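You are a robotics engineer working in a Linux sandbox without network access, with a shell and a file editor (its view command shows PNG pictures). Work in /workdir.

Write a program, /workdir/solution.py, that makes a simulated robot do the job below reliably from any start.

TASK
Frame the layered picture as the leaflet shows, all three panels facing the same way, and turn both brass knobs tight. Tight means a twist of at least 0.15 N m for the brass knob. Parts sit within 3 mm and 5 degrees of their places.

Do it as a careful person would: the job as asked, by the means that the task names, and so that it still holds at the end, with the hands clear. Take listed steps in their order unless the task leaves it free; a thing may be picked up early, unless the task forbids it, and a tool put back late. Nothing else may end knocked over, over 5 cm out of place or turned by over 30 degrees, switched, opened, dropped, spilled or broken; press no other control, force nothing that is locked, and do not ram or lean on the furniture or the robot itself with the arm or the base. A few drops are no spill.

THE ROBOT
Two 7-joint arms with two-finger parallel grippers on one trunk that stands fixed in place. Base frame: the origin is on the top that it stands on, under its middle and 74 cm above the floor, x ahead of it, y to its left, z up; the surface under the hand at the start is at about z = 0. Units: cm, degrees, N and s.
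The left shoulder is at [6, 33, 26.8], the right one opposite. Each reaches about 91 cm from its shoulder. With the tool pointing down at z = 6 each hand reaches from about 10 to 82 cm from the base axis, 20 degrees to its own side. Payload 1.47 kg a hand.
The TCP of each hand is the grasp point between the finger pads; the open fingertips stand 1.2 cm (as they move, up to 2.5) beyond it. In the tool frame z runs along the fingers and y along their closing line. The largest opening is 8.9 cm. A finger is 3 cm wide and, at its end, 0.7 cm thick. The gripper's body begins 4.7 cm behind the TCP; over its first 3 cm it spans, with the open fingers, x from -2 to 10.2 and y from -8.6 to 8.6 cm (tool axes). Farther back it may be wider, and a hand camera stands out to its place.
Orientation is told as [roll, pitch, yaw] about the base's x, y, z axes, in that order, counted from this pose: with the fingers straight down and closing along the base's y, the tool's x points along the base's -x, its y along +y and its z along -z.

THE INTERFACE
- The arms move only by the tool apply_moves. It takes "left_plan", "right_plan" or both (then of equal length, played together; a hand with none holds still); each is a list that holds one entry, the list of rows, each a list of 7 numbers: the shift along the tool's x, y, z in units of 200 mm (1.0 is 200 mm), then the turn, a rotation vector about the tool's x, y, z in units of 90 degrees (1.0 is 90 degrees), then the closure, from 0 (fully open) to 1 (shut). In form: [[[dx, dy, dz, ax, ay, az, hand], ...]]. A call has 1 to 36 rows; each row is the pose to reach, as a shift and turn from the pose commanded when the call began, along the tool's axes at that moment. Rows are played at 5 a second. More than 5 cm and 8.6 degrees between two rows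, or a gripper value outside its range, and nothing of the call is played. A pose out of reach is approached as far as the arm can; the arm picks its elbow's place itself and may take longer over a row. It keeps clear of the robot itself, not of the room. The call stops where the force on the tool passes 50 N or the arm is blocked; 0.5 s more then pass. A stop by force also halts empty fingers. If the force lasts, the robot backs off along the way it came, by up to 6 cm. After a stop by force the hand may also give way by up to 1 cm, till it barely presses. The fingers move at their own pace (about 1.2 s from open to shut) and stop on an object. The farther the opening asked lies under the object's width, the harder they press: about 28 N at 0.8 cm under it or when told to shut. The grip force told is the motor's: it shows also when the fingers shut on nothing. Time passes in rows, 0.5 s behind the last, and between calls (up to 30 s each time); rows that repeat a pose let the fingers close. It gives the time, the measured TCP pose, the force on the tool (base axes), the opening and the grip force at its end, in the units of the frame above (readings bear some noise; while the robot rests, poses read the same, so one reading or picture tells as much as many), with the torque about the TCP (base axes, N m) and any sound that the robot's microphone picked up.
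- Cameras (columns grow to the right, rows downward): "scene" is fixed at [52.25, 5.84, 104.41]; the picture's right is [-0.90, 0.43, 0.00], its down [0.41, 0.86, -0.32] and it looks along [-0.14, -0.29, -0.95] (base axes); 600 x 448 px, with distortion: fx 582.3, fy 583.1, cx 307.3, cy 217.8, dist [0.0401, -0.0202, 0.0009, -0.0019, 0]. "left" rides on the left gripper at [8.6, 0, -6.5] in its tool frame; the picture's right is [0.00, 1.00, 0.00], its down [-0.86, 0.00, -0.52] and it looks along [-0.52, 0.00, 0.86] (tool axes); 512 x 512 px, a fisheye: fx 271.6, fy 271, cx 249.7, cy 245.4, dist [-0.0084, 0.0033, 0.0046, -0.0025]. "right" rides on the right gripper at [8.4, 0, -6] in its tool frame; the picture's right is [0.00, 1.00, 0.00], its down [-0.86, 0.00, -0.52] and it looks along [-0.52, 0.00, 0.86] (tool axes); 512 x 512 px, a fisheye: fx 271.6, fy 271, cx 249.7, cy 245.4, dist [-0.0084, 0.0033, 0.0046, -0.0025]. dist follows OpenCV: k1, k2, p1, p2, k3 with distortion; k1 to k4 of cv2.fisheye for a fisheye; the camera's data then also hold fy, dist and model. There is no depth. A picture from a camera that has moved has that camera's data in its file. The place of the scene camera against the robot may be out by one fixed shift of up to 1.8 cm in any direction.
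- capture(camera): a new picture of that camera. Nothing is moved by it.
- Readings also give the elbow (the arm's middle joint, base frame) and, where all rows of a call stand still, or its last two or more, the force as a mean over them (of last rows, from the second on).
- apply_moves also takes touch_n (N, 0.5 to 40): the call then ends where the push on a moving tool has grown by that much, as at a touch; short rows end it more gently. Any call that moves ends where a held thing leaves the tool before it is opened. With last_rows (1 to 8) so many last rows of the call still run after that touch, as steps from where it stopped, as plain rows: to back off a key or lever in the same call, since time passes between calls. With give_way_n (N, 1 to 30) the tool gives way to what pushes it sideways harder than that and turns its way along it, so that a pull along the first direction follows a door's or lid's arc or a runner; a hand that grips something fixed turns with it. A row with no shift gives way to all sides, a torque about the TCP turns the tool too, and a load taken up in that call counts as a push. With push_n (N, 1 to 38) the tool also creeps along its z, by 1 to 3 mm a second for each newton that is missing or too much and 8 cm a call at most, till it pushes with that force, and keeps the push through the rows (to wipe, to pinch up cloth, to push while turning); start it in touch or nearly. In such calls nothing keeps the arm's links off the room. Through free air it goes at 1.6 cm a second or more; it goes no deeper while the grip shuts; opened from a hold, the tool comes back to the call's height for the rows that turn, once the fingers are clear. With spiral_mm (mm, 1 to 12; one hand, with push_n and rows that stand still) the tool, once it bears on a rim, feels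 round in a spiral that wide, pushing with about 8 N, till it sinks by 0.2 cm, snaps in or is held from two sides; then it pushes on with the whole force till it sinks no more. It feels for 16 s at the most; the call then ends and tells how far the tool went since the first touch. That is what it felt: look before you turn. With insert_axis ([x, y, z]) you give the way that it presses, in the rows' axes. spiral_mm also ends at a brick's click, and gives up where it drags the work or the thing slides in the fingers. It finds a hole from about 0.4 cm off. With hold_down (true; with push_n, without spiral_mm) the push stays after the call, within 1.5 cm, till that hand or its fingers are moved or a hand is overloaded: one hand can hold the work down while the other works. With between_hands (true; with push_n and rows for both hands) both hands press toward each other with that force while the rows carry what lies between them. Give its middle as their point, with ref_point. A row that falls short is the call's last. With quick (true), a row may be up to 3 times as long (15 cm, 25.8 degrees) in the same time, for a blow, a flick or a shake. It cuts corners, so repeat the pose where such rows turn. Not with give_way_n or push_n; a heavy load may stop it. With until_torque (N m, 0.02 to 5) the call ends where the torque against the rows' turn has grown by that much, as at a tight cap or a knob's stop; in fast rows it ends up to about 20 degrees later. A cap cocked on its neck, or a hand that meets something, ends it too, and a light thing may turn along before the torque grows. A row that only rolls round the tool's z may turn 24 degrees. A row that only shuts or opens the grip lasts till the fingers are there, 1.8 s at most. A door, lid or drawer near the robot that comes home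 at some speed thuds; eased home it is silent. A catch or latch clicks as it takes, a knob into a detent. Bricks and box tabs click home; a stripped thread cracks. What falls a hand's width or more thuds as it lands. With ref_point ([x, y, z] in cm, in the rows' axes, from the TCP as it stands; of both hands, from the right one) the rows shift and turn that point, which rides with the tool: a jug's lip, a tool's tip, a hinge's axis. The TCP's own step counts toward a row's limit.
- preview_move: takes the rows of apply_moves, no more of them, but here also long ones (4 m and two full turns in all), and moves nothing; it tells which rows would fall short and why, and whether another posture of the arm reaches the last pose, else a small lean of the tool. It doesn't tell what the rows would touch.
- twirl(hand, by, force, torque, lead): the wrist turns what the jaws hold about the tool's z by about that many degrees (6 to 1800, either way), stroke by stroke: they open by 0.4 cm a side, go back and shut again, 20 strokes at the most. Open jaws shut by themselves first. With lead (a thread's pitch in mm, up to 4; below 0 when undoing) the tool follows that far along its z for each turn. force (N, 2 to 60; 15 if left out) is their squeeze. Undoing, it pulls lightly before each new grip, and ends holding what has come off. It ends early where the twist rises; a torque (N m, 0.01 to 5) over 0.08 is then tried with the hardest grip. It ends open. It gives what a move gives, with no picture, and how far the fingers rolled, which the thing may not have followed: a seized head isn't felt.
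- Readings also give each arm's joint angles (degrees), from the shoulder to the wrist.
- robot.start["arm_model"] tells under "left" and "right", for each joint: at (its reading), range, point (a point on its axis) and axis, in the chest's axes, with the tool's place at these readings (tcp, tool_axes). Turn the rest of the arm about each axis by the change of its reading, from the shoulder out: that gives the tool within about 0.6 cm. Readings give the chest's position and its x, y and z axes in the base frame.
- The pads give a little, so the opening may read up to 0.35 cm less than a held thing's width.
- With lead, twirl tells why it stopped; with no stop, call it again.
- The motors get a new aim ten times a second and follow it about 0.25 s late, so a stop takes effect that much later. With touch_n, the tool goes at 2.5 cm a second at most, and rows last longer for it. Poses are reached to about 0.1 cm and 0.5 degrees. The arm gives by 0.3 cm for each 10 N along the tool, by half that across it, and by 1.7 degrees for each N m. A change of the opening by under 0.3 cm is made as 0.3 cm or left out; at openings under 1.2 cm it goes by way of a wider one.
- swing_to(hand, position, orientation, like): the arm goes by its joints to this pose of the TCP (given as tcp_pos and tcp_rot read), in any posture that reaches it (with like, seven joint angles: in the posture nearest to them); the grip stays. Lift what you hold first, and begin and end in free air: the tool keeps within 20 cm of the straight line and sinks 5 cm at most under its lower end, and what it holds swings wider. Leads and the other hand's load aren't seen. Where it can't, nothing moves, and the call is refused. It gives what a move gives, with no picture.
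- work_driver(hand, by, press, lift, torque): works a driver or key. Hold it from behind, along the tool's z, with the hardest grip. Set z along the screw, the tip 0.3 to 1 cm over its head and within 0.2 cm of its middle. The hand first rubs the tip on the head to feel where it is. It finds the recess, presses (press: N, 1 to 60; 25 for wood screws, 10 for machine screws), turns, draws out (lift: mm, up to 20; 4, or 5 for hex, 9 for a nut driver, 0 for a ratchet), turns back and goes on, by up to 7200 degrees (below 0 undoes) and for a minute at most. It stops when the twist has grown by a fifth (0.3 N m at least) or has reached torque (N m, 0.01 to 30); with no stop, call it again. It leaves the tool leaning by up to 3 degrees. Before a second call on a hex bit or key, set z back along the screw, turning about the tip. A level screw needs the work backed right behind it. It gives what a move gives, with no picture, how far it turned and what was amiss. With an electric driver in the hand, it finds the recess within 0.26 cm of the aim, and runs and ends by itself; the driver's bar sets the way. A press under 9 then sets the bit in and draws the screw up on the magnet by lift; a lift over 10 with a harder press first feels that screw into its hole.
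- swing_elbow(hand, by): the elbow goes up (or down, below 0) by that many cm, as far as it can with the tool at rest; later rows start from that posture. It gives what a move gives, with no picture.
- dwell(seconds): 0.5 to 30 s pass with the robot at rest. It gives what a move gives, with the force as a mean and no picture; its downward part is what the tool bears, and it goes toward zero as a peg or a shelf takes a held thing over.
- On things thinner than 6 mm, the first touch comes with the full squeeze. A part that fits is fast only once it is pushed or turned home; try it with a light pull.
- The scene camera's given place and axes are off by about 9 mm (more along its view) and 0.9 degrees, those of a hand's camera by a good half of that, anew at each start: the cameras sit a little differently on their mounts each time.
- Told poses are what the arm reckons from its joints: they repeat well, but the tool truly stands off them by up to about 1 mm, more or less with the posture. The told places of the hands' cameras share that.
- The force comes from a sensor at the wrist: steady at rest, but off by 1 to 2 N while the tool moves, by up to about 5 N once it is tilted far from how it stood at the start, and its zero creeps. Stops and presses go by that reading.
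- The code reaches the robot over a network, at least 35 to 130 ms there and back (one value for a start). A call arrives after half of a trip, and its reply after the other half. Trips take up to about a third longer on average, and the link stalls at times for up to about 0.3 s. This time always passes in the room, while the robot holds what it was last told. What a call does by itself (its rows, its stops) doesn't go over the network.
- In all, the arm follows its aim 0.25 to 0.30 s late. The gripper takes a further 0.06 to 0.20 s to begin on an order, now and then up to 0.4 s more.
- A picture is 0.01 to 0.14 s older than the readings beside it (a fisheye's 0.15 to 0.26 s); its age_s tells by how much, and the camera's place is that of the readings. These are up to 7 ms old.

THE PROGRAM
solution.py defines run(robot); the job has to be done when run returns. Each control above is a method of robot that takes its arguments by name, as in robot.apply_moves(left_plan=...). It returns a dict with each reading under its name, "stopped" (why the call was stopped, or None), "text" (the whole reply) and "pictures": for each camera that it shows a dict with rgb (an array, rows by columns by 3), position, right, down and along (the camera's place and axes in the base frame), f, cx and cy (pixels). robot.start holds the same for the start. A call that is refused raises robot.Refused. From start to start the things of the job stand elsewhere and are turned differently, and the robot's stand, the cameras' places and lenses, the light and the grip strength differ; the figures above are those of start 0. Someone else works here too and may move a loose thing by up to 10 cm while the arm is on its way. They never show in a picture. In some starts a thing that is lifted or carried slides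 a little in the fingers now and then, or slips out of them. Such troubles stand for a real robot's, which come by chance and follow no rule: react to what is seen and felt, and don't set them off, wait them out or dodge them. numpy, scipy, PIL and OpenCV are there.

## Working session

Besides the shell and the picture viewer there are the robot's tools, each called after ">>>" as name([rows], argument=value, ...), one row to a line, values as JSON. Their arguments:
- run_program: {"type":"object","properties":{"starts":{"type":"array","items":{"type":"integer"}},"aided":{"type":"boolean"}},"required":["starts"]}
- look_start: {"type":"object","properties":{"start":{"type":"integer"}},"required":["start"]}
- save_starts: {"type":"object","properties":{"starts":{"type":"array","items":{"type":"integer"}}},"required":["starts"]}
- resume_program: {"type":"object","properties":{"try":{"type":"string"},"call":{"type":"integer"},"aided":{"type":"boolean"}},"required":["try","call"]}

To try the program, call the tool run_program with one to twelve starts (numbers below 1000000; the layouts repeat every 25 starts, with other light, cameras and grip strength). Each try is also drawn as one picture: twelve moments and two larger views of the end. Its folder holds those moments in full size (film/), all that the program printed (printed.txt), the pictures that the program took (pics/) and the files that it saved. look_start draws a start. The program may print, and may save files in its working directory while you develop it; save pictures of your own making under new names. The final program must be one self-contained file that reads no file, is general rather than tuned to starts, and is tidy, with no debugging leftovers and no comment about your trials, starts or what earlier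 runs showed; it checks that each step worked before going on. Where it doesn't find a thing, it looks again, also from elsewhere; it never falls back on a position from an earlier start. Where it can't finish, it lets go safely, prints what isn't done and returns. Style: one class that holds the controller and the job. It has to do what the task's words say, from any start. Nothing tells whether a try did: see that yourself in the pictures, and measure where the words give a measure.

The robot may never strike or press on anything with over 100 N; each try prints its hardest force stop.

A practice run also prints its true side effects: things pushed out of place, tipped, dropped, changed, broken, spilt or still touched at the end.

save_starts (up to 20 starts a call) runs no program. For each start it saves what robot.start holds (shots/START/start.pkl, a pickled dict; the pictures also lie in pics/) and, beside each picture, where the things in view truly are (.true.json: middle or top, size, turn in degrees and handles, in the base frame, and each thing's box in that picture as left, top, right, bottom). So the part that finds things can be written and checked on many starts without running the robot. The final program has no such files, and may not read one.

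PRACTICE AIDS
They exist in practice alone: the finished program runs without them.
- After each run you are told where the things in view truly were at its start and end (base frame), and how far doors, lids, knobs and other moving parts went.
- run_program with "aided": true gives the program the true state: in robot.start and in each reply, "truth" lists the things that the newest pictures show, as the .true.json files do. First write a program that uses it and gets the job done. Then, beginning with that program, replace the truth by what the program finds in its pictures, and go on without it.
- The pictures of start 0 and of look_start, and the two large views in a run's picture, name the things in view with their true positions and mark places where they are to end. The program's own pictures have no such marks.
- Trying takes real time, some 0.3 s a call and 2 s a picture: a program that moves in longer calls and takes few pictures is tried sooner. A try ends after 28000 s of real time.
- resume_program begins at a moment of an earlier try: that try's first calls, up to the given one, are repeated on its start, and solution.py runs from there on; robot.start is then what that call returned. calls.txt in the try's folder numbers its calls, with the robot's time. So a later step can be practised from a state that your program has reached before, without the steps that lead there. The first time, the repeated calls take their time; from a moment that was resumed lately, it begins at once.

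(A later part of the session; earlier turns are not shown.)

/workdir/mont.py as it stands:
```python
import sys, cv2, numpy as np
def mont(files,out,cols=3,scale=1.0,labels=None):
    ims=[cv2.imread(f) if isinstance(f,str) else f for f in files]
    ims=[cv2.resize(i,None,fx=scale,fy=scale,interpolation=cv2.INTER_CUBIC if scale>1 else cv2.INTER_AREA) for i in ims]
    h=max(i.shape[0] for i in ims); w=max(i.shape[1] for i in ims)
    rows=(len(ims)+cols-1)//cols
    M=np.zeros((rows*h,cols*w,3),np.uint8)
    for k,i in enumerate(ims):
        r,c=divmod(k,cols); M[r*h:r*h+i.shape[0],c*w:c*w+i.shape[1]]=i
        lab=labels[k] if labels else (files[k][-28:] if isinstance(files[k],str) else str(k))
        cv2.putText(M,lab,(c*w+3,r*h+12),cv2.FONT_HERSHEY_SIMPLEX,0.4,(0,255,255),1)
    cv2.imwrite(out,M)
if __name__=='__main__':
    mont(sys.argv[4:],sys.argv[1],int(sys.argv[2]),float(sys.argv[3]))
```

View /workdir/v/b.png

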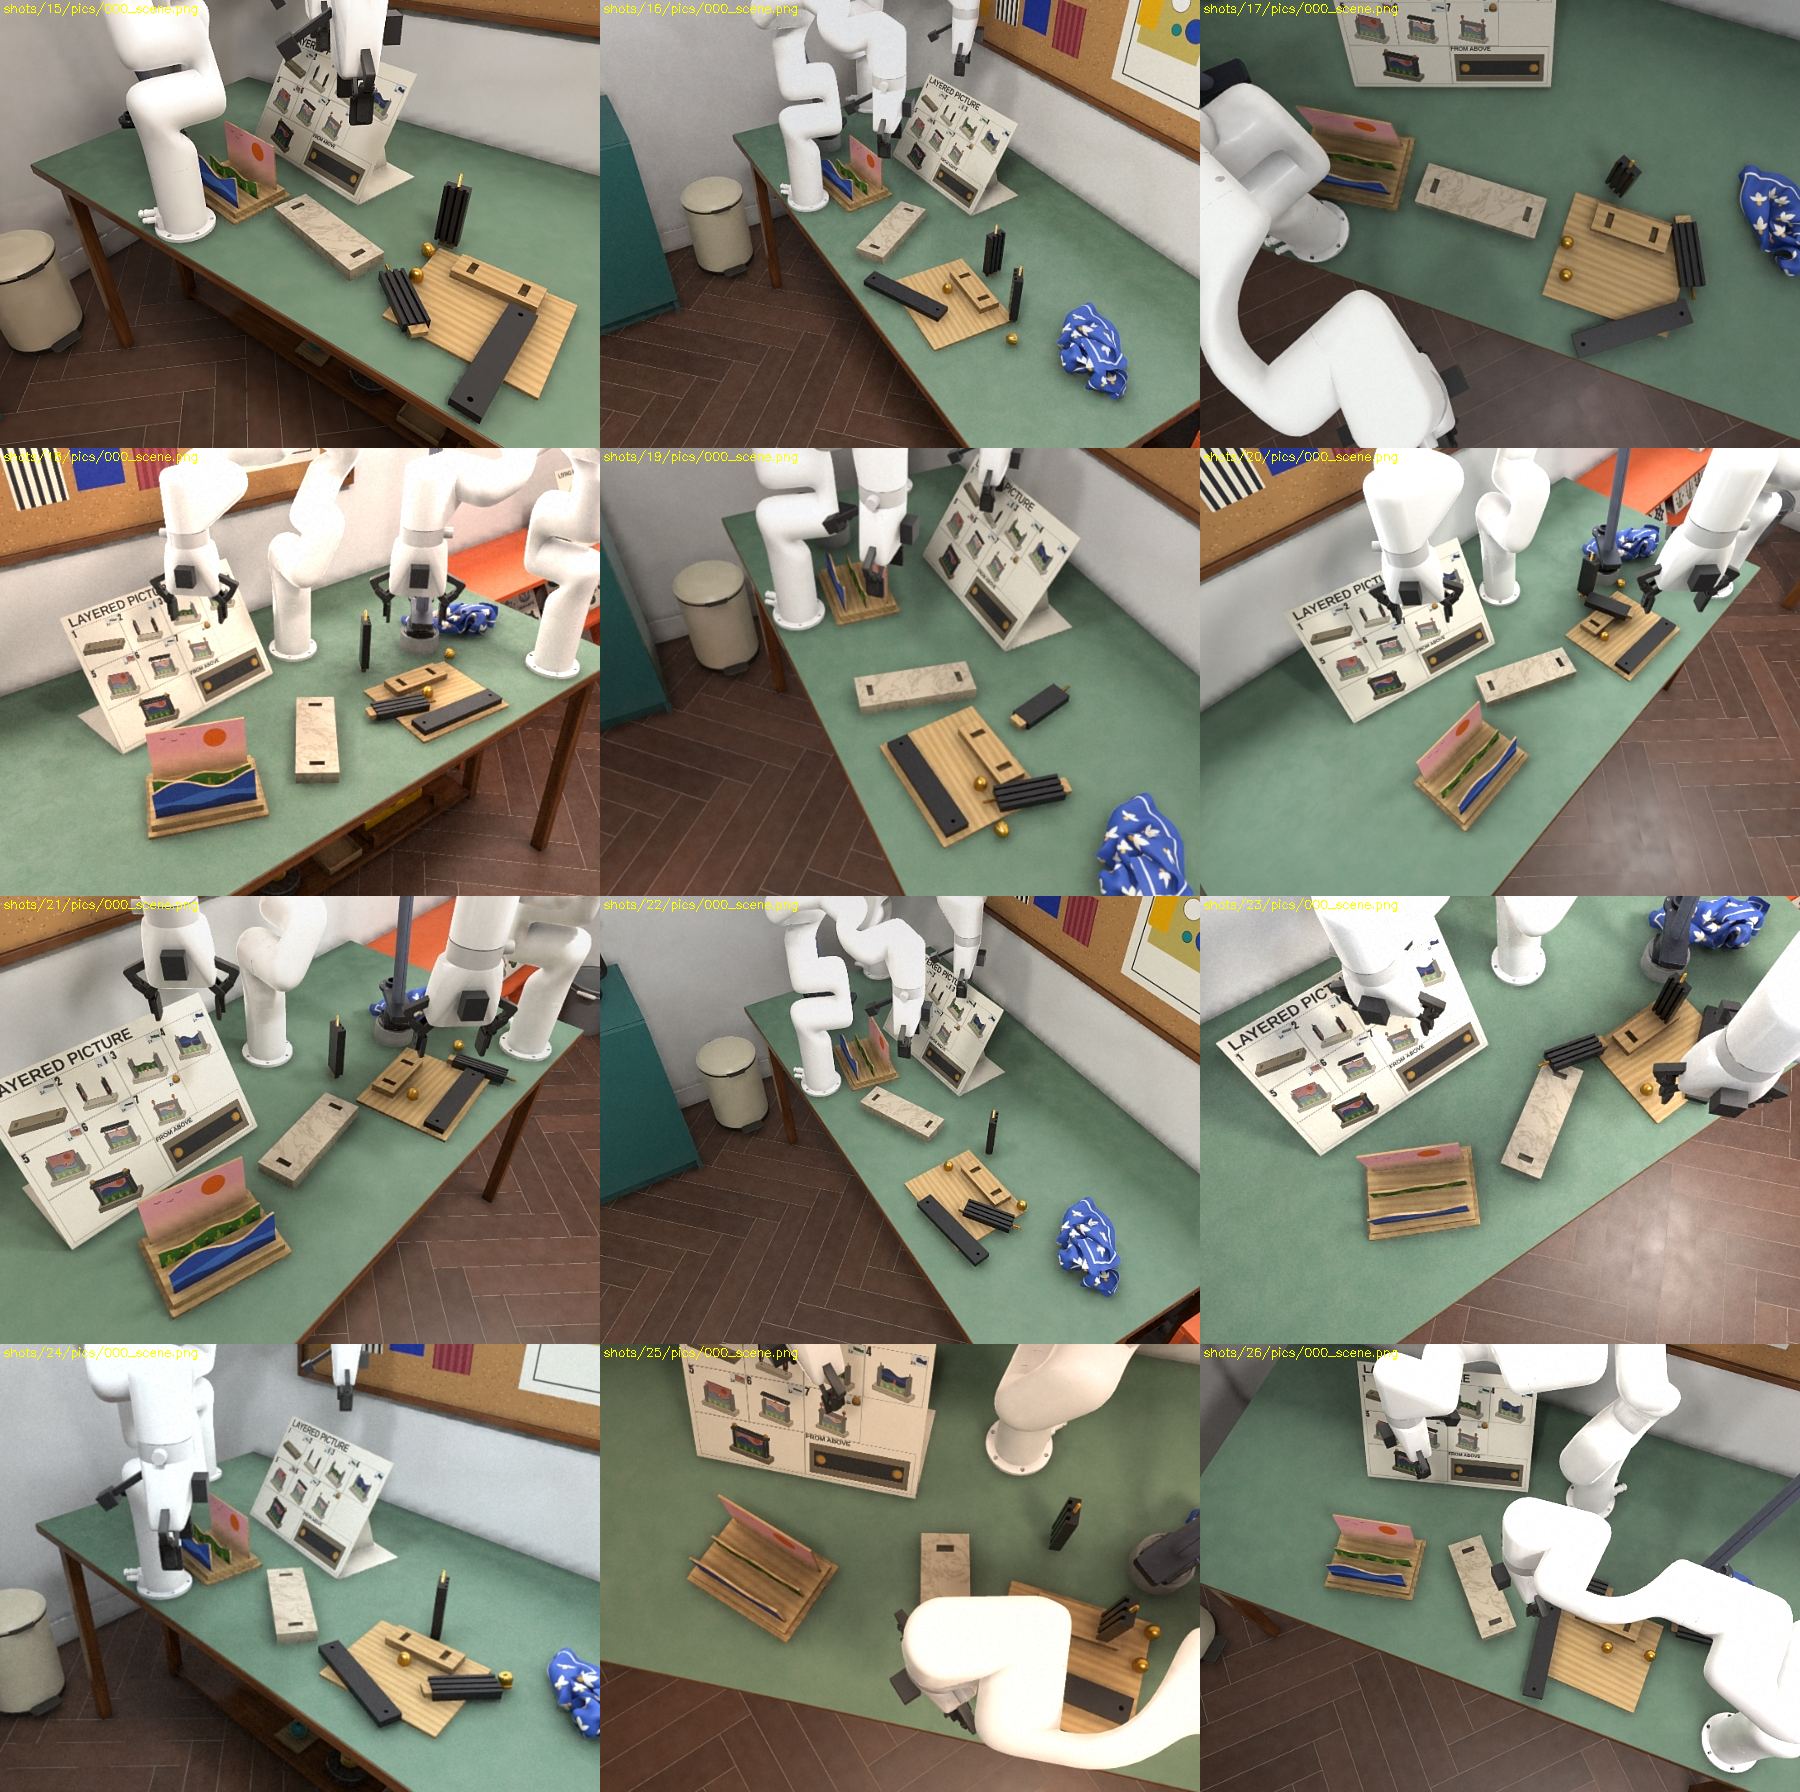

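```bash
cd /workdir; mkdir -p dev; cat > dev/x0.py <<'E'
import numpy as np, cv2, pickle, time, os, sys
from scipy.spatial.transform import Rotation as Rot
R0=np.diag([-1.,1,-1])
def unit(v): v=np.asarray(v,float); return v/np.linalg.norm(v)
class X:
    def __init__(s,robot):
        s.r=robot; s.last=robot.start; s.grip={'left':0.,'right':0.}; s.log=[]
        s.cam={}
        for h in ('left','right'):
            if h in robot.start['pictures']:
                p,R=s.pose(h); c=robot.start['pictures'][h]
                s.cam[h]=(R.T@(c['position']-p), R.T@np.array([c['right'],c['down'],c['along']]).T)
    def pose(s,h):
        return np.array(s.last[h+'_tcp_pos'],float), Rot.from_euler('xyz',s.last[h+'_tcp_rot'],degrees=True).as_matrix()@R0
    def move(s,h,p,R=None,g=None,step=4.,**k):
        while True:
            p0,Ra=s.pose(h)
            if R is None: R=Ra
            if g is not None: s.grip[h]=g
            d=Ra.T@(np.asarray(p,float)-p0); w=Rot.from_matrix(Ra.T@R).as_rotvec(degrees=True)
            n=int(max(1,np.ceil(np.linalg.norm(d)/step),np.ceil(np.linalg.norm(w)/8)))
            rows=[[*map(float,d*i/n/20),*map(float,w*i/n/90),s.grip[h]] for i in range(1,min(n,36)+1)]
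            s.last=s.r.apply_moves(**{h+'_plan':[rows]},**k)
            if n<=36 or s.last['stopped']: break
        q,Rq=s.pose(h)
        print('move',h,np.round(p,2),'err',np.round(q-p,2),np.round(Rot.from_matrix(Rq@R.T).as_rotvec(degrees=True),2),s.last['stopped'],s.last[h+'_joint angles'],s.last[h+'_wrist_force'],s.last[h+'_grip_width'],s.last['time_s'])
        return s.last
    def swing(s,h,p,R,like=None):
        k={} if like is None else {'like':[float(a) for a in like]}
        try:
            s.last=s.r.swing_to(hand=h,position=[float(a) for a in p],orientation=[float(a) for a in Rot.from_matrix(R@R0.T).as_euler('xyz',degrees=True)],**k)
        except s.r.Refused as e:
            print('refused',e); return False
        q,Rq=s.pose(h)
        print('swing',h,np.round(p,2),'err',np.round(q-p,2),np.round(Rot.from_matrix(Rq@R.T).as_rotvec(degrees=True),2),s.last['stopped'],s.last[h+'_joint angles'],s.last['time_s'])
        return True
    def campose(s,h,eye,target,up):
        z=unit(np.array(target,float)-eye); x=unit(np.cross(z,up)); y=np.cross(z,x)
        Rc=np.array([x,y,z]).T; t,Rt=s.cam[h]
        R=Rot.from_matrix(Rc@Rt.T).as_matrix()
        return np.array(eye,float)-R@t,R
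    def snap(s,c):
        t=time.time(); r=s.r.capture(camera=c); s.log.append(r); print('snap',c,round(time.time()-t,2)); return r
    def save(s): pickle.dump(s.log,open('log.pkl','wb'))
def down(yaw): return Rot.from_euler('z',yaw,degrees=True).as_matrix()@R0
E
cat dev/x0.py > solution.py; cat >> solution.py <<'E'
def run(robot):
    print(os.getcwd(), os.listdir('.'), [a for a in dir(robot) if not a.startswith('_')])
    print(robot.start['truth'])
    x=X(robot)
    t=time.time()
    r=x.move('left',[35,30,35]); print(time.time()-t, r.keys(), r['pictures'].keys()); print(r['text'])
    x.move('right',[39,-53,42])
    x.move('right',[45,-30,42])
    r=x.snap('scene'); print(r.keys()); print(r['text'])
    print(robot.preview_move(right_plan=[[[0,0,0.5,0,0,0,0],[-3,0,0,0,0,0,0]]]))
    n=np.array([np.cos(np.radians(45)),np.sin(np.radians(45)),0]); a=np.array([-n[1],n[0],0]); c=np.array([36.6,-56.1,0])
    for dn,z,da,tz,tn in [(22,30,0,14,2),(11,29,10,19,0),(11,29,0,19,0),(11,29,-10,19,0),(16,26,-3,9,5),(17,20,8,8,5)]:
        p,R=x.campose('right',c+n*dn+a*da+[0,0,z],c+a*da+n*tn+[0,0,tz],[0,0,-1])
        print(p,R[:,2])
        x.move('right',p,R)
        x.snap('right')
    x.save()
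E
```

```text
(no output)
```

```bash
cd /workdir; python3 - <<'E'
s=open('solution.py').read()
s=s.replace("[(22,30,0,14,2),(11,29,10,19,0),(11,29,0,19,0),(11,29,-10,19,0),(16,26,-3,9,5),(17,20,8,8,5)]","[(24,33,0,18,2),(16,31,10,23,0),(16,31,-3,23,0),(19,25,-8,16,3),(20,24,3,15,3)]")
open('solution.py','w').write(s)
E
```

```text
(no output)
```

>>> run_program(starts=[0], aided=true)

```text
start 0: the program ran to its end; ended at 13 s after 15 calls; force stops 0; side effects: none; picture: runs/004_start0/film.png
truly, at the start (base frame, cm): picture plinth middle [35.4, -14.7, 1.4], turned -124.0 degrees; frame post middle [15.5, 3.6, 9.4], turned 129.0 degrees; frame post middle [12.0, -13.9, 8.3], turned 135.0 degrees; frame rail middle [27.0, 7.3, 1.6], turned 125.0 degrees; meadow panel middle [59.0, -37.1, 3.7], turned 115.0 degrees; hills panel middle [63.8, -34.9, 5.4], turned 115.0 degrees; sky panel middle [54.3, -39.3, 7.2], turned 115.0 degrees; brass knob middle [14.0, 11.7, 2.0], turned 13.0 degrees; brass knob middle [8.8, 8.5, 2.0], turned 171.0 degrees; leaflet middle [36.6, -56.1, 13.3], turned 135.0 degrees; panel rack middle [59.0, -37.1, 1.2], turned 115.0 degrees; moulding board middle [23.6, 4.6, 1.3], turned 129.0 degrees
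truly, at the end (base frame, cm): picture plinth middle [35.4, -14.7, 1.4], turned -124.0 degrees; frame post middle [15.5, 3.6, 9.4], turned 129.0 degrees; frame post middle [12.0, -13.9, 8.3], turned 135.0 degrees; frame rail middle [27.0, 7.3, 1.6], turned 125.0 degrees; meadow panel middle [59.0, -37.1, 3.7], turned 115.0 degrees; hills panel middle [63.8, -34.9, 5.4], turned 115.0 degrees; sky panel middle [54.3, -39.3, 7.2], turned 115.0 degrees; brass knob middle [14.0, 11.7, 2.0], turned 13.0 degrees; brass knob middle [8.8, 8.5, 2.0], turned 171.0 degrees; leaflet middle [36.6, -56.1, 13.3], turned 135.0 degrees; panel rack middle [59.0, -37.1, 1.2], turned 115.0 degrees
lt': 0, 'foot_top_z': [1.1, 17.7]}, {'name': 'frame post', 'centre': [12.0, -13.9, 8.3], 'size': [2.0, 4.6, 16.6], 'yaw': 135.0, 'tilt': 0, 'foot_top_z': [0.0, 16.6]}, {'name': 'frame rail', 'centre': [27.0, 7.3, 1.6], 'size': [22.6, 4.6, 1.6], 'yaw': 125.0, 'tilt': 0, 'foot_top_z': [0.8, 2.4]}, {'name': 'meadow panel', 'centre': [59.0, -37.1, 3.7], 'size': [18.1, 0.4, 5.4], 'yaw': 115.0, 'tilt': 0, 'foot_top_z': [1.0, 6.4]}, {'name': 'hills panel', 'centre': [63.8, -34.9, 5.4], 'size': [18.1, 0.4, 8.8], 'yaw': 115.0, 'tilt': 0, 'foot_top_z': [1.0, 9.8]}, {'name': 'sky panel', 'centre': [54.3, -39.3, 7.2], 'size': [18.1, 0.4, 12.4], 'yaw': 115.0, 'tilt': 0, 'foot_top_z': [1.0, 13.4]}, {'name': 'brass knob', 'centre': [14.0, 11.7, 2.0], 'size': [2.6, 2.5, 2.4], 'yaw': 13.0, 'tilt': 0, 'foot_top_z': [0.8, 3.3]}, {'name': 'brass knob', 'centre': [8.8, 8.5, 2.0], 'size': [2.6, 2.5, 2.4], 'yaw': 171.0, 'tilt': 0, 'foot_top_z': [0.8, 3.3]}, {'name': 'leaflet', 'centre': [36.6, -56.1, 13.3], 'size': [42.0, 19.3, 26.5], 'yaw': 135.0, 'tilt': 0, 'foot_top_z': [0.0, 26.5]}, {'name': 'panel rack', 'centre':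 [59.0, -37.1, 1.2], 'size': [21.5, 16.0, 2.4], 'yaw': 115.0, 'tilt': 0, 'foot_top_z': [0.0, 2.4]}], 'pictures': {}}
[ 46.43746526 -46.21875061  30.94268223] [-0.2940677  -0.29424069 -0.90936605]
move right [ 46.44 -46.22  30.94] err [-0.65  7.11  4.77] [12.74  5.34 58.54] None [-157.5, -104.0, 11.7, 99.3, 79.0, 155.0, 175.1] [-0.2, 0.1, 0.0] 8.89 8.9
snap right 1.67
[ 33.57856233 -44.93551792  30.31260144] [-0.37779871 -0.3779717  -0.84522513]
move right [ 33.58 -44.94  30.31] err [12.17  5.84  5.45] [20.58  3.07 57.16] None [-157.5, -103.9, 11.8, 99.2, 78.8, 155.0, 175.4] [-0.2, 0.0, 0.1] 8.89 9.9
snap right 1.42
[ 42.77095048 -54.12790608  30.31260144] [-0.37779871 -0.3779717  -0.84522513]
move right [ 42.77 -54.13  30.31] err [ 2.97 15.03  5.45] [20.48  3.09 57.16] None [-157.5, -103.9, 11.8, 99.2, 78.8, 155.0, 175.4] [-0.2, -0.1, 0.1] 8.89 10.9
snap right 1.64
[ 48.46008819 -55.50983618  23.81440153] [-0.34823018 -0.34840317 -0.87025914]
move right [ 48.46 -55.51  23.81] err [-2.72 16.41 11.95] [17.69  3.89 57.5 ] None [-157.5, -103.9, 11.8, 99.2, 78.8, 155.0, 175.4] [-0.2, -0.1, 0.1] 8.89 11.8
snap right 1.49
[ 41.36999529 -47.04357989  23.07466563] [-0.36380115 -0.36397414 -0.85742145]
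move right [ 41.37 -47.04  23.07] err [ 4.37  7.94 12.69] [19.15  3.47 57.32] None [-157.5, -103.9, 11.8, 99.2, 78.8, 155.0, 175.4] [-0.3, 0.0, 0.1] 8.89 12.8
snap right 1.46
```

```bash
cd /workdir; ls runs/004_start0 runs/004_start0/*/; cut -c1-900 runs/004_start0/printed.txt | head -32; cut -c1-200 runs/004_start0/calls.txt
```

```text
runs/004_start0:
calls.txt
film
film.png
log.pkl
pics
printed.txt
solution.py

runs/004_start0/film/:
00_0s.png
01_0s.png
02_6s.png
03_6s.png
04_6s.png
05_6s.png
06_6s.png
07_11s.png
08_11s.png
09_11s.png
10_13s.png
11_13s.png

runs/004_start0/pics/:
000_left.json
000_left.png
000_right.json
000_right.png
000_scene.json
000_scene.png
005_scene.json
005_scene.png
008_right.json
008_right.png
010_right.json
010_right.png
013_right.json
013_right.png
015_right.json
015_right.png
017_right.json
017_right.png
/workdir/runs/004_start0 ['.link', 'solution.py', 'printed.txt', 'pics'] ['Refused', 'start']
[{'name': 'picture plinth', 'centre': [35.4, -14.7, 1.4], 'size': [25.0, 8.5, 2.8], 'yaw': -124.0, 'tilt': 0, 'foot_top_z': [0.0, 2.8]}, {'name': 'frame post', 'centre': [15.5, 3.6, 9.4], 'size': [2.0, 4.6, 16.6], 'yaw': 129.0, 'tilt': 0, 'foot_top_z': [1.1, 17.7]}, {'name': 'frame post', 'centre': [12.0, -13.9, 8.3], 'size': [2.0, 4.6, 16.6], 'yaw': 135.0, 'tilt': 0, 'foot_top_z': [0.0, 16.6]}, {'name': 'frame rail', 'centre': [27.0, 7.3, 1.6], 'size': [22.6, 4.6, 1.6], 'yaw': 125.0, 'tilt': 0, 'foot_top_z': [0.8, 2.4]}, {'name': 'meadow panel', 'centre': [59.0, -37.1, 3.7], 'size': [18.1, 0.4, 5.4], 'yaw': 115.0, 'tilt': 0, 'foot_top_z': [1.0, 6.4]}, {'name': 'hills panel', 'centre': [63.8, -34.9, 5.4], 'size': [18.1, 0.4, 8.8], 'yaw': 115.0, 'tilt': 0, 'foot_top_z': [1.0, 9.8]}, {'name': 'sky panel', 'centre': [54.3, -39.3, 7.2], 'size': [18.1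, 0.4, 12.4], 'yaw': 115.0, 'tilt': 0, 'fo
move left [35 30 35] err [-0.08 -0.03 -0.03] [-0.2 -0.1 -0. ] None [13.1, -36.6, -4.9, 129.1, -2.8, 87.3, -170.7] [0.1, 0.3, -0.3] 8.89 2.5
1.7261385917663574 dict_keys(['stopped', 'text', 'time_s', 'left_tcp_pos', 'left_tcp_rot', 'left_wrist_force', 'left_wrist_torque', 'left_grip_width', 'left_finger_force', 'left_joint angles', 'left_elbow', 'right_tcp_pos', 'right_tcp_rot', 'right_wrist_force', 'right_wrist_torque', 'right_grip_width', 'right_finger_force', 'right_joint angles', 'right_elbow', "left joints allow a turn about the tool's z of", 'chest position', 'chest axes', 'truth', 'pictures']) dict_keys([])
time_s: 2.5
left_tcp_pos: [34.92, 29.97, 34.97]
left_tcp_rot: [-0.2, -0.1, 0.0]
left_wrist_force: [0.1, 0.3, -0.3]
left_wrist_torque: [-0.03, 0.01, 0.0]
left_grip_width: 8.89
left_finger_force: 0.1
left_joint angles: [13.1, -36.6, -4.9, 129.1, -2.8, 87.3, -170.7]
left_elbow: [-6.81, 36.4, 53.51]
right_tcp_pos: [38.92, -53.62, 31.11]
right_tcp_rot: [0.1, -0.1, 0.0]
right_wrist_force: [-0.1, 0.0, -0.1]
right_wrist_torque: [0.0, 0.0, -0.01]
right_grip_width: 8.89
right_finger_force: 0.0
right_joint angles: [-58.4, -19.2, 22.3, 121.1, 7.5, 77.0, 141.1]
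right_elbow: [5.0, -27.61, 56.1]
left joints allow a turn about the tool's z of: [90.0, -360.0]
chest position: [0.01, 0.01, 26.79]
chest axes: [[1.0, 0.0001, 0.0], [-0.0001, 1.0, 0.0], [0.0, 0.0, 1.0]]
move right [ 39 -53  42] err [-0.03  0.03  0.01] [0. 0. 0.] None [-58.1, -16.7, 21.3, 101.1, 6.1, 94.5, 142.8] [-0.4, -0.1, -0.2] 8.89 3.7
move right [ 45 -30  42] err [0.07 0.03 0.03] [-0.1  0.1 -0. ] None [-50.8, -20.8, 42.3, 99.4, 13.9, 96.2, 171.1] [-0.3, 0.0, 0.1] 8.89 5.6
snap scene 1.66
dict_keys(['stopped', 'text', 'taken', 'truth', 'pictures'])
taken
{'stopped': None, 'text': 'right hand would fall short: row 2 (row 2: joint 7 at its end (1 is at the shoulder); short by 36.7 cm and 0.0 degrees; no clear posture reaches the last pose from here)', 'right hand would fall short': 'row 2 (row 2: joint 7 at its end (1 is at the shoulder); short by 36.7 cm and 0.0 degrees; no clear posture reaches the last pose from here)', 'truth': [{'name': 'picture plinth', 'centre': [35.4, -14.7, 1.4], 'size': [25.0, 8.5, 2.8], 'yaw': -124.0, 'tilt': 0, 'foot_top_z': [0.0, 2.8]}, {'name': 'frame post', 'centre': [15.5, 3.6, 9.4], 'size': [2.0, 4.6, 16.6], 'yaw': 129.0, 'tilt': 0, 'foot_top_z': [1.1, 17.7]}, {'name': 'frame post', 'centre': [12.0, -13.9, 8.3], 'size': [2.0, 4.6, 16.6], 'yaw': 135.0, 'tilt': 0, 'foot_top_z': [0.0, 16.6]}, {'name': 'frame rail', 'centre': [27.0, 7.3, 1.6], 'size': [22.6, 4.6, 1.6], 'yaw': 125.0, 'tilt': 0, 'foot_top_z': [0
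[ 46.43746526 -46.21875061  30.94268223] [-0.2940677  -0.29424069 -0.90936605]
move right [ 46.44 -46.22  30.94] err [-0.65  7.11  4.77] [12.74  5.34 58.54] None [-157.5, -104.0, 11.7, 99.3, 79.0, 155.0, 175.1] [-0.2, 0.1, 0.0] 8.89 8.9
1 2.5 s apply_moves
2 3.7 s apply_moves
3 5.6 s apply_moves
4 5.8 s capture
5 5.9 s preview_move
6 8.9 s apply_moves
7 9.0 s capture
8 9.9 s apply_moves
9 10.0 s capture
10 10.9 s apply_moves
11 11.0 s capture
12 11.8 s apply_moves
13 11.9 s capture
14 12.8 s apply_moves
15 12.9 s capture
```

View /workdir/runs/004_start0/film.png

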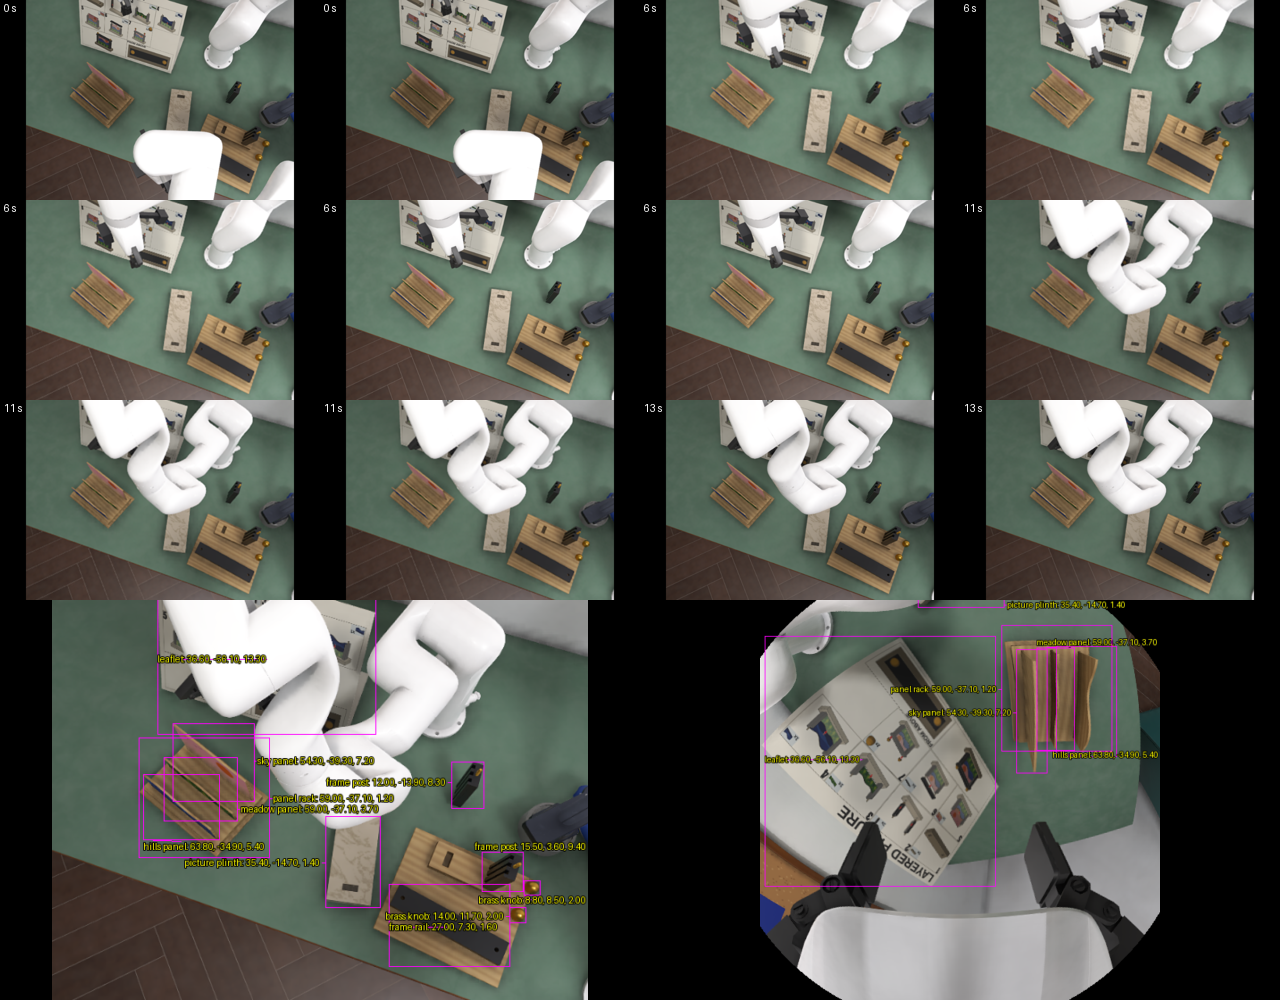

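```bash
cd /workdir; cat > t.py <<'E'
import pickle,numpy as np
from scipy.spatial.transform import Rotation as Rot
np.set_printoptions(precision=3,suppress=True)
for s in (0,7):
  d=pickle.load(open(f'shots/{s}/start.pkl','rb'))
  for h in ('left','right'):
    m=d['arm_model'][h]
    R=np.eye(3);t=np.zeros(3)
    for a,p,ax in zip(m['at'],m['point'],m['axis']):
        p=np.array(p);ax=np.array(ax)/np.linalg.norm(ax)
        print(R@p+t,R@ax)
        Q=Rot.from_rotvec(-a*ax,degrees=True).as_matrix()
        t=t+R@(p-Q@p);R=R@Q
    print('tcp',R@m['tcp']+t,(R@np.array(m['tool_axes']).T).T.ravel())
R0=np.diag([-1.,1,-1])
for s in range(0,12):
  d=pickle.load(open(f'shots/{s}/start.pkl','rb'))
  for h in ('left','right'):
    c=d['pictures'][h];R=Rot.from_euler('xyz',d[h+'_tcp_rot'],degrees=True).as_matrix()@R0
    print(s,h,R.T@(c['position']-d[h+'_tcp_pos']),R.T@c['along'],c['f'],c['fy'],c['cx'],c['cy'],c['dist'],c['rgb'].shape)
E
python3 t.py
```

```text
[ 6. 33.  0.] [ 0.  0. -1.]
[ 6. 33.  0.] [0. 1. 0.]
[ 6.003 33.001 29.306] [-0.  0. -1.]
[11.25  33.005 29.305] [ 0.  1. -0.]
[ 3.5   33.005 63.558] [-0. -0. -1.]
[ 3.5   33.005 63.558] [-0.  1. -0.]
[-4.094 33.003 73.259] [-0. -0. -1.]
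tcp [-4.093 33.012 88.239] [-1. -0.  0.  0. -1.  0.  0.  0.  1.]
[  6. -33.   0.] [0. 0. 1.]
[  6. -33.   0.] [-0.  1.  0.]
[  5.998 -33.     29.306] [-0. -0.  1.]
[ 11.247 -32.998  29.302] [-0.  1.  0.]
[  3.494 -33.005  63.558] [-0. -0.  1.]
[  3.494 -33.005  63.558] [-0.  1.  0.]
[ -4.105 -33.008  73.256] [-0. -0.  1.]
tcp [ -4.107 -33.012  88.236] [-1. -0. -0.  0. -1. -0. -0. -0.  1.]
[ 6. 33.  0.] [ 0.  0. -1.]
[ 6. 33.  0.] [0. 1. 0.]
[ 6.007 32.999 29.3  ] [-0. -0. -1.]
[11.246 32.999 29.302] [0. 1. 0.]
[ 3.497 33.    63.555] [-0. -0. -1.]
[ 3.497 33.    63.555] [ 0.  1. -0.]
[-4.107 33.001 73.262] [-0. -0. -1.]
tcp [-4.107 32.994 88.242] [-1.  0.  0. -0. -1.  0.  0.  0.  1.]
[  6. -33.   0.] [0. 0. 1.]
[  6. -33.   0.] [0. 1. 0.]
[  6.001 -32.999  29.301] [ 0. -0.  1.]
[ 11.251 -33.001  29.3  ] [0. 1. 0.]
[  3.503 -33.001  63.542] [ 0. -0.  1.]
[  3.503 -33.001  63.542] [0. 1. 0.]
[ -4.1   -32.998  73.234] [ 0. -0.  1.]
tcp [ -4.095 -32.999  88.214] [-1.  0.  0. -0. -1. -0.  0. -0.  1.]
0 left [ 8.66 -0.04 -6.49] [-0.517  0.     0.856] 271.6 271.0 249.7 245.4 [-0.008  0.003  0.005 -0.003] (512, 512, 3)
0 right [ 8.289  0.031 -6.054] [-0.517  0.     0.856] 271.6 271.0 249.7 245.4 [-0.008  0.003  0.005 -0.003] (512, 512, 3)
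1 left [ 8.61  -0.015 -6.5  ] [-0.517 -0.002  0.856] 271.6 271.0 249.7 245.4 [-0.008  0.003  0.005 -0.003] (512, 512, 3)
1 right [ 8.621  0.04  -6.455] [-0.517 -0.001  0.856] 271.6 271.0 249.7 245.4 [-0.008  0.003  0.005 -0.003] (512, 512, 3)
2 left [ 8.66 -0.01 -6.51] [-0.516 -0.001  0.856] 271.6 271.0 249.7 245.4 [-0.008  0.003  0.005 -0.003] (512, 512, 3)
2 right [ 8.582 -0.074 -6.505] [-0.516 -0.001  0.857] 271.6 271.0 249.7 245.4 [-0.008  0.003  0.005 -0.003] (512, 512, 3)
3 left [ 8.66   0.021 -6.51 ] [-0.517  0.     0.856] 271.6 271.0 249.7 245.4 [-0.008  0.003  0.005 -0.003] (512, 512, 3)
3 right [ 8.62  -0.059 -6.48 ] [-0.517  0.     0.856] 271.6 271.0 249.7 245.4 [-0.008  0.003  0.005 -0.003] (512, 512, 3)
4 left [ 8.64 -0.03 -6.5 ] [-0.516  0.     0.856] 271.6 271.0 249.7 245.4 [-0.008  0.003  0.005 -0.003] (512, 512, 3)
4 right [ 8.59  0.04 -6.47] [-0.516  0.001  0.857] 271.6 271.0 249.7 245.4 [-0.008  0.003  0.005 -0.003] (512, 512, 3)
5 left [ 8.62 -0.05 -6.51] [-0.517 -0.001  0.856] 271.6 271.0 249.7 245.4 [-0.008  0.003  0.005 -0.003] (512, 512, 3)
5 right [ 8.589  0.08  -6.505] [-0.516 -0.     0.857] 271.6 271.0 249.7 245.4 [-0.008  0.003  0.005 -0.003] (512, 512, 3)
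6 left [ 8.64  -0.045 -6.52 ] [-0.517  0.001  0.856] 271.6 271.0 249.7 245.4 [-0.008  0.003  0.005 -0.003] (512, 512, 3)
6 right [ 8.58  0.04 -6.48] [-0.517  0.001  0.856] 271.6 271.0 249.7 245.4 [-0.008  0.003  0.005 -0.003] (512, 512, 3)
7 left [ 8.67  -0.035 -6.48 ] [-0.516 -0.001  0.857] 271.6 271.0 249.7 245.4 [-0.008  0.003  0.005 -0.003] (512, 512, 3)
7 right [ 8.6    0.036 -6.5  ] [-0.517 -0.001  0.856] 271.6 271.0 249.7 245.4 [-0.008  0.003  0.005 -0.003] (512, 512, 3)
8 left [ 8.67   0.056 -6.49 ] [-0.518 -0.     0.855] 271.6 271.0 249.7 245.4 [-0.008  0.003  0.005 -0.003] (512, 512, 3)
8 right [ 8.58  -0.055 -6.49 ] [-0.517  0.001  0.856] 271.6 271.0 249.7 245.4 [-0.008  0.003  0.005 -0.003] (512, 512, 3)
9 left [ 8.6  -0.07 -6.49] [-0.518  0.001  0.855] 271.6 271.0 249.7 245.4 [-0.008  0.003  0.005 -0.003] (512, 512, 3)
9 right [ 8.63   0.073 -6.47 ] [-0.517  0.     0.856] 271.6 271.0 249.7 245.4 [-0.008  0.003  0.005 -0.003] (512, 512, 3)
10 left [ 8.58 -0.01 -6.52] [-0.517  0.     0.856] 271.6 271.0 249.7 245.4 [-0.008  0.003  0.005 -0.003] (512, 512, 3)
10 right [ 8.64  0.04 -6.49] [-0.517 -0.001  0.856] 271.6 271.0 249.7 245.4 [-0.008  0.003  0.005 -0.003] (512, 512, 3)
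11 left [ 8.63 -0.02 -6.48] [-0.518  0.001  0.856] 271.6 271.0 249.7 245.4 [-0.008  0.003  0.005 -0.003] (512, 512, 3)
11 right [ 8.639  0.065 -6.505] [-0.517  0.001  0.856] 271.6 271.0 249.7 245.4 [-0.008  0.003  0.005 -0.003] (512, 512, 3)
```

```bash
cd /workdir; cat >> dev/x0.py <<'E'
LO=np.array([-175,-116,-175,-3,-175,-95,-175.]);HI=np.array([175,118,175,181,175,178,175.])
def rz(a):
    a=np.radians(a);c,s=np.cos(a),np.sin(a);M=np.zeros(np.shape(a)+(3,3));M[...,0,0]=c;M[...,1,1]=c;M[...,0,1]=-s;M[...,1,0]=s;M[...,2,2]=1;return M
def ry(a):
    a=np.radians(a);c,s=np.cos(a),np.sin(a);M=np.zeros(np.shape(a)+(3,3));M[...,0,0]=c;M[...,2,2]=c;M[...,0,2]=s;M[...,2,0]=-s;M[...,1,1]=1;return M
def ik_all(h,p,R):
    sg=np.array([-1,1,-1,1,-1,1,-1]) if h=='left' else np.ones(7)
    S=np.array([6,33 if h=='left' else -33,26.8])
    q7=np.arange(-174,175,2.)
    R6=R@np.diag([-1.,-1,1])@rz(-q7)
    W=p-S-R6@np.array([-7.6,0,24.68]); d=np.linalg.norm(W,axis=1)
    a=np.array([5.25,0,29.3]);b=np.array([-7.75,0,34.25]);la,lb=np.linalg.norm(a),np.linalg.norm(b)
    c=(d*d-la*la-lb*lb)/(2*la*lb); ok=abs(c)<0.995
    q7,R6,W,d,c=q7[ok],R6[ok],W[ok],d[ok],c[ok]
    q4=np.degrees(np.arccos(c)+np.arctan2(5.25,29.3)+np.arctan2(7.75,34.25))
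    R34=ry(q4);w3=(a+R34@b)/d[:,None];z3=R34[:,:,2];k=(w3*z3).sum(1);w=W/d[:,None]
    A=(w*R6[:,:,2]).sum(1);B=-(w*R6[:,:,0]).sum(1);n=np.hypot(A,B)
    out=[]
    for s in(1,-1):
        q6=np.arctan2(B,A)+s*np.arccos(np.clip(k/n,-1,1))
        z5=np.cos(q6)[:,None]*R6[:,:,2]-np.sin(q6)[:,None]*R6[:,:,0]
        def fr(u,v):
            y=np.cross(u,v);y/=np.linalg.norm(y,axis=1)[:,None];return np.stack([u,y,np.cross(u,y)],2)
        R3=fr(w,z5)@fr(w3,z3).transpose(0,2,1)
        M=(R3@R34).transpose(0,2,1)@R6
        q5=np.arctan2(-M[:,0,1],M[:,1,1])
        for t in(1,-1):
            q=np.stack([np.arctan2(t*R3[:,1,2],t*R3[:,0,2]),t*np.arccos(np.clip(R3[:,2,2],-1,1)),np.arctan2(t*R3[:,2,1],-t*R3[:,2,0]),np.radians(q4),q5,q6,np.radians(q7)],1)
            q=(np.degrees(q)*sg+180)%360-180
            out.append(q[(abs(k)<n)&(q>LO+3).all(1)&(q<HI-3).all(1)])
    return np.concatenate(out)
def ik(h,p,R):
    Q=ik_all(h,p,R)
    if not len(Q): return None
    c=Q[:,2]**2+0.3*Q[:,4]**2
    return Q[c.argmin()]
def go(x,h,p,R):
    q=ik(h,np.array(p,float),R); print('ik',None if q is None else np.round(q,1))
    return q is not None and x.swing(h,p,R,q)
def view(x,h,eye,target,up=[0,0,-1]):
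    p,R=x.campose(h,np.array(eye,float),target,up)
    if go(x,h,p,R):
        r=x.snap(h); r['pose']=x.pose(h); r['reading']=x.last
E
cat dev/x0.py > solution.py; cat >> solution.py <<'E'
def run(robot):
    x=X(robot)
    go(x,'left',[35,35,40],down(180))
    x.move('right',[39,-53,42])
    go(x,'right',[45,-40,42],down(-135))
    n=np.array([np.cos(np.radians(45)),np.sin(np.radians(45)),0]); a=np.array([-n[1],n[0],0]); c=np.array([36.6,-56.1,0])
    for dn,z,da,tz,tn in [(24,33,0,18,2),(16,31,10,23,0),(16,31,-3,23,0),(19,25,-6,16,3),(20,24,3,15,3)]:
        view(x,'right',c+n*dn+a*da+[0,0,z],c+a*da+n*tn+[0,0,tz])
    for p,yaw in [([55,-37,24],205),([60,-37,20],205),([62,-36,16],205),([59,-37,20],115),([45,-25,25],180),([35,-15,20],146),([35,-15,12],146),([35,-15,12],236),([35,-15,12],56),([30,-23,6],146),([41,-7,6],146),([30,-15,25],180),([16,-14,26],180),([12,-14,22],135),([12,-14,22],225),([12,-14,22],315),([20,-15,30],240),([40,-35,40],180)]:
        if go(x,'right',p,down(yaw)): r=x.snap('right'); r['pose']=x.pose('right')
    x.save()
E
```

```text
(no output)
```

>>> run_program(starts=[0], aided=true)

```text
start 0: the program ran to its end; ended at 57 s after 49 calls; force stops 0; side effects: none; picture: runs/005_start0/film.png
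truly, at the start (base frame, cm): picture plinth middle [35.4, -14.7, 1.4], turned -124.0 degrees; frame post middle [15.5, 3.6, 9.4], turned 129.0 degrees; frame post middle [12.0, -13.9, 8.3], turned 135.0 degrees; frame rail middle [27.0, 7.3, 1.6], turned 125.0 degrees; meadow panel middle [59.0, -37.1, 3.7], turned 115.0 degrees; hills panel middle [63.8, -34.9, 5.4], turned 115.0 degrees; sky panel middle [54.3, -39.3, 7.2], turned 115.0 degrees; brass knob middle [14.0, 11.7, 2.0], turned 13.0 degrees; brass knob middle [8.8, 8.5, 2.0], turned 171.0 degrees; leaflet middle [36.6, -56.1, 13.3], turned 135.0 degrees; panel rack middle [59.0, -37.1, 1.2], turned 115.0 degrees; moulding board middle [23.6, 4.6, 1.3], turned 129.0 degrees
truly, at the end (base frame, cm): picture plinth middle [35.4, -14.7, 1.4], turned -124.0 degrees; frame post middle [15.5, 3.6, 9.4], turned 129.0 degrees; frame post middle [12.0, -13.9, 8.3], turned 135.0 degrees; frame rail middle [27.0, 7.3, 1.6], turned 125.0 degrees; meadow panel middle [59.0, -37.1, 3.7], turned 115.0 degrees; hills panel middle [63.8, -34.9, 5.4], turned 115.0 degrees; sky panel middle [54.3, -39.3, 7.2], turned 115.0 degrees; brass knob middle [14.0, 11.7, 2.0], turned 13.0 degrees; brass knob middle [8.8, 8.5, 2.0], turned 171.0 degrees; leaflet middle [36.6, -56.1, 13.3], turned 135.0 degrees; panel rack middle [59.0, -37.1, 1.2], turned 115.0 degrees
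-15.0, -0.2, 152.1, 0.2, 42.8, -24.6] 34.1
snap right 1.89
ik [ 32.4 -14.9  -0.6 152.   -0.2  43.  156. ]
swing right [ 35 -15  12] err [ 0.01 -0.01 -0.01] [-0.06 -0.08  0.  ] None [28.4, -14.9, 3.5, 152.0, 1.2, 43.0, 154.8] 38.6
snap right 1.87
ik [ 21.6 -21.7   1.3 170.5   0.9  31.2  56. ]
swing right [ 30 -23   6] err [-0.04  0.   -0.02] [ 0.17  0.25 -0.1 ] None [21.3, -21.8, 1.5, 170.5, 1.5, 31.4, 55.6] 41.5
snap right 2.06
ik [ 39.2  10.3  -2.6 135.6   0.8  34.1  70. ]
swing right [41 -7  6] err [-0.02 -0.07  0.  ] [-0.08  0.06  0.1 ] None [38.2, 10.2, -1.6, 135.7, 0.5, 34.2, 70.1] 43.9
snap right 1.53
ik [ 35.1 -34.9   1.5 144.5   0.9  70.5  36. ]
swing right [ 30 -15  25] err [0.02 0.   0.  ] [0.1 0.1 0.1] None [34.5, -34.9, 1.8, 144.4, 1.2, 70.5, 35.6] 46.6
snap right 2.06
ik [ 61.9 -55.4   0.2 153.4   0.2  82.   62. ]
swing right [ 16 -14  26] err [ 4.9   1.24 -0.68] [-0.8 -0.1 -0.7] stopped (right hand): the arm was blocked (upper arm on something outside); the commanded pose is now the measured one [50.7, -45.8, 2.6, 150.0, 1.3, 76.3, 52.9] 49.1
snap right 1.62
ik [ 73.2 -60.1  -0.5 161.7  -0.5  78.4 118. ]
swing right [ 12 -14  22] err [6.69 1.14 2.53] [-0.9   0.26 33.  ] stopped (right hand): the arm was blocked (upper arm on something outside); the commanded pose is now the measured one [55.1, -48.8, 2.4, 152.8, 1.3, 76.8, 68.4] 50.6
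snap right 1.71
ik [ 73.2 -60.1  -0.5 161.7  -0.5  78.4  28. ]
swing right [ 12 -14  22] err [6.41 1.11 2.32] [ -1.19  -0.38 -54.5 ] stopped (right hand): the arm was blocked (upper arm on something outside); the commanded pose is now the measured one [55.8, -48.8, 2.3, 153.0, 1.3, 76.9, 66.4] 51.7
snap right 2.08
ik [ 73.2 -60.1  -0.5 161.7  -0.5  78.4 -62. ]
swing right [ 12 -14  22] err [5.95 0.94 1.78] [  -1.57   -1.96 -132.17] stopped (right hand): the arm was blocked (upper arm on something outside); the commanded pose is now the measured one [56.9, -48.9, 2.1, 153.8, 1.0, 77.0, 55.2] 53.3
snap right 1.61
ik [ 5.19e+01 -5.11e+01  1.00e-01  1.45e+02  1.00e-01  8.61e+01 -8.00e+00]
swing right [ 20 -15  30] err [-1.82  1.8  -5.38] [ -2.04   0.16 -46.88] stopped (right hand): the arm was blocked (upper arm on something outside); the commanded pose is now the measured one [55.7, -48.9, 2.1, 152.4, 1.5, 78.4, 43.7] 54.7
snap right 1.72
ik [ -5.3 -24.7   1.4 112.5   0.6  92.2  -4. ]
swing right [ 40 -35  40] err [ 0.1  -0.03  0.05] [0.  0.  0.2] None [-5.1, -24.5, 1.2, 112.2, 0.5, 92.3, -4.2] 56.8
snap right 2.28
```

```bash
cd /workdir; grep -v snap runs/005_start0/printed.txt | cut -c1-170 | head -30; ls runs/005_start0/pics/*.png | tr '\n' ' '; f=(runs/005_start0/pics/0*_right.png); python3 mont.py v/a.png 2 1.8 ${f[1]} ${f[2]} ${f[4]} ${f[5]}
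```

```text
ik [-4.10e+00 -3.39e+01  1.00e-01  1.19e+02  0.00e+00  9.49e+01 -4.00e+00]
swing left [35 35 40] err [0.   0.06 0.05] [-0.1 -0.2  0.3] None [-4.3, -34.1, 0.1, 119.1, 0.2, 94.8, -4.0] 3.5
move right [ 39 -53  42] err [-0.04  0.    0.01] [0. 0. 0.] None [-58.1, -16.7, 21.3, 101.0, 6.1, 94.5, 142.8] [-0.4, -0.1, -0.2] 8.89 4.7
ik [-14.8 -13.3   3.8  99.2   0.9  94.1 -56. ]
swing right [ 45 -40  42] err [0.01 0.02 0.  ] [ 0.   -0.14  0.1 ] None [-15.8, -13.4, 4.6, 99.2, 1.1, 93.9, -56.3] 9.4
ik [ -6.5   0.7  -0.5 103.  -19.2  91.9 -50. ]
swing right [ 46.44 -46.22  30.94] err [ 0.01  0.03 -0.04] [ 0.34 -0.06  0.02] None [-15.0, 0.8, 7.9, 103.0, -19.0, 91.8, -50.1] 10.7
ik [ -2.2 -20.   -1.1 126.3 -24.   96.1 -46. ]
swing right [ 33.58 -44.94  30.31] err [-0.04 -0.01  0.01] [-0.23 -0.23  0.22] None [-1.8, -20.4, -1.4, 126.6, -24.3, 95.9, -45.9] 12.3
ik [-159.1 -110.8   30.9  100.6   67.4  132.3 -136. ]
swing right [ 42.77 -54.13  30.31] err [ 0.04 -0.02 -0.04] [-0.25  0.03 -0.09] None [-114.8, -39.3, 79.6, 108.3, 6.2, 83.8, -85.1] 15.6
ik [-16.8   8.7   2.3 106.2 -25.7  82.1 -52. ]
swing right [ 47.05 -54.1   23.81] err [ 0.03  0.02 -0.03] [ 0.01  0.13 -0.15] None [-17.3, 8.9, 2.8, 106.0, -25.8, 82.2, -51.9] 18.4
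ik [  5.2  -3.  -12.  121.1 -24.6  83.1 -44. ]
swing right [ 41.37 -47.04  23.07] err [-0.03  0.04 -0.05] [-0.14  0.04  0.05] None [4.1, -3.0, -10.8, 121.2, -24.7, 83.0, -43.9] 19.8
ik [  1.3   3.8  -6.1 110.5   0.4  65.7 -30. ]
swing right [ 55 -37  24] err [ 0.02 -0.01  0.04] [-0.22  0.23  0.1 ] None [4.6, 4.0, -9.5, 110.1, 0.5, 66.2, -30.1] 21.3
ik [ -0.8  15.   -3.8 102.8   1.1  62.3 -30. ]
swing right [ 60 -37  20] err [-0.04  0.03 -0.04] [-0.18  0.14  0.  ] None [-0.4, 15.0, -4.1, 102.8, 1.0, 62.4, -29.9] 22.4
ik [-3.300e+00  2.090e+01  2.000e-01  1.012e+02 -1.000e-01  5.790e+01
 -2.800e+01]
swing right [ 62 -36  16] err [-0.04  0.03  0.02] [-0.18  0.14  0.  ] None [-3.4, 20.8, 0.5, 101.2, -0.4, 58.1, -27.8] 23.5
ik [ -0.9  13.1  -3.8 105.3   1.   61.6  60. ]
swing right [ 59 -37  20] err [-0.02  0.04  0.  ] [-0.05 -0.13 -0.3 ] None [2.4, 13.1, -7.3, 105.5, 1.8, 61.5, 59.7] 26.2
ik [ 13.5 -14.5  -1.7 128.4  -0.5  66.1  12. ]
swing right [ 45 -25  25] err [-0.06  0.03  0.  ] [0.  0.  0.2] None [10.6, -14.6, 0.9, 128.5, 0.3, 66.1, 11.2] 28.1
ik [ 32.3 -23.3  -0.4 144.5  -0.2  58.8  66. ]
swing right [ 35 -15  20] err [-0.05  0.02 -0.01] [ 0.03 -0.14  0.2 ] None [31.2, -23.5, 0.7, 144.7, 0.3, 58.7, 65.5] 30.1
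ik [ 32.4 -14.9  -0.6 152.   -0.2  43.   66. ]
swing right [ 35 -15  12] err [-0.01 -0.01  0.01] [0.  0.  0.3] None [30.6, -15.0, 1.2, 152.0, 0.5, 43.0, 65.2] 31.4
runs/005_start0/pics/000_left.png runs/005_start0/pics/000_right.png runs/005_start0/pics/000_scene.png runs/005_start0/pics/006_right.png runs/005_start0/pics/008_right.png runs/005_start0/pics/011_right.png runs/005_start0/pics/013_right.png runs/005_start0/pics/015_right.png runs/005_start0/pics/018_right.png runs/005_start0/pics/020_right.png runs/005_start0/pics/022_right.png runs/005_start0/pics/024_right.png runs/005_start0/pics/027_right.png runs/005_start0/pics/029_right.png runs/005_start0/pics/031_right.png runs/005_start0/pics/034_right.png runs/005_start0/pics/036_right.png runs/005_start0/pics/039_right.png runs/005_start0/pics/041_right.png runs/005_start0/pics/044_right.png runs/005_start0/pics/046_right.png runs/005_start0/pics/048_right.png runs/005_start0/pics/051_right.png runs/005_start0/pics/053_right.png runs/005_start0/pics/055_right.png runs/005_start0/pics/058_right.png 
```

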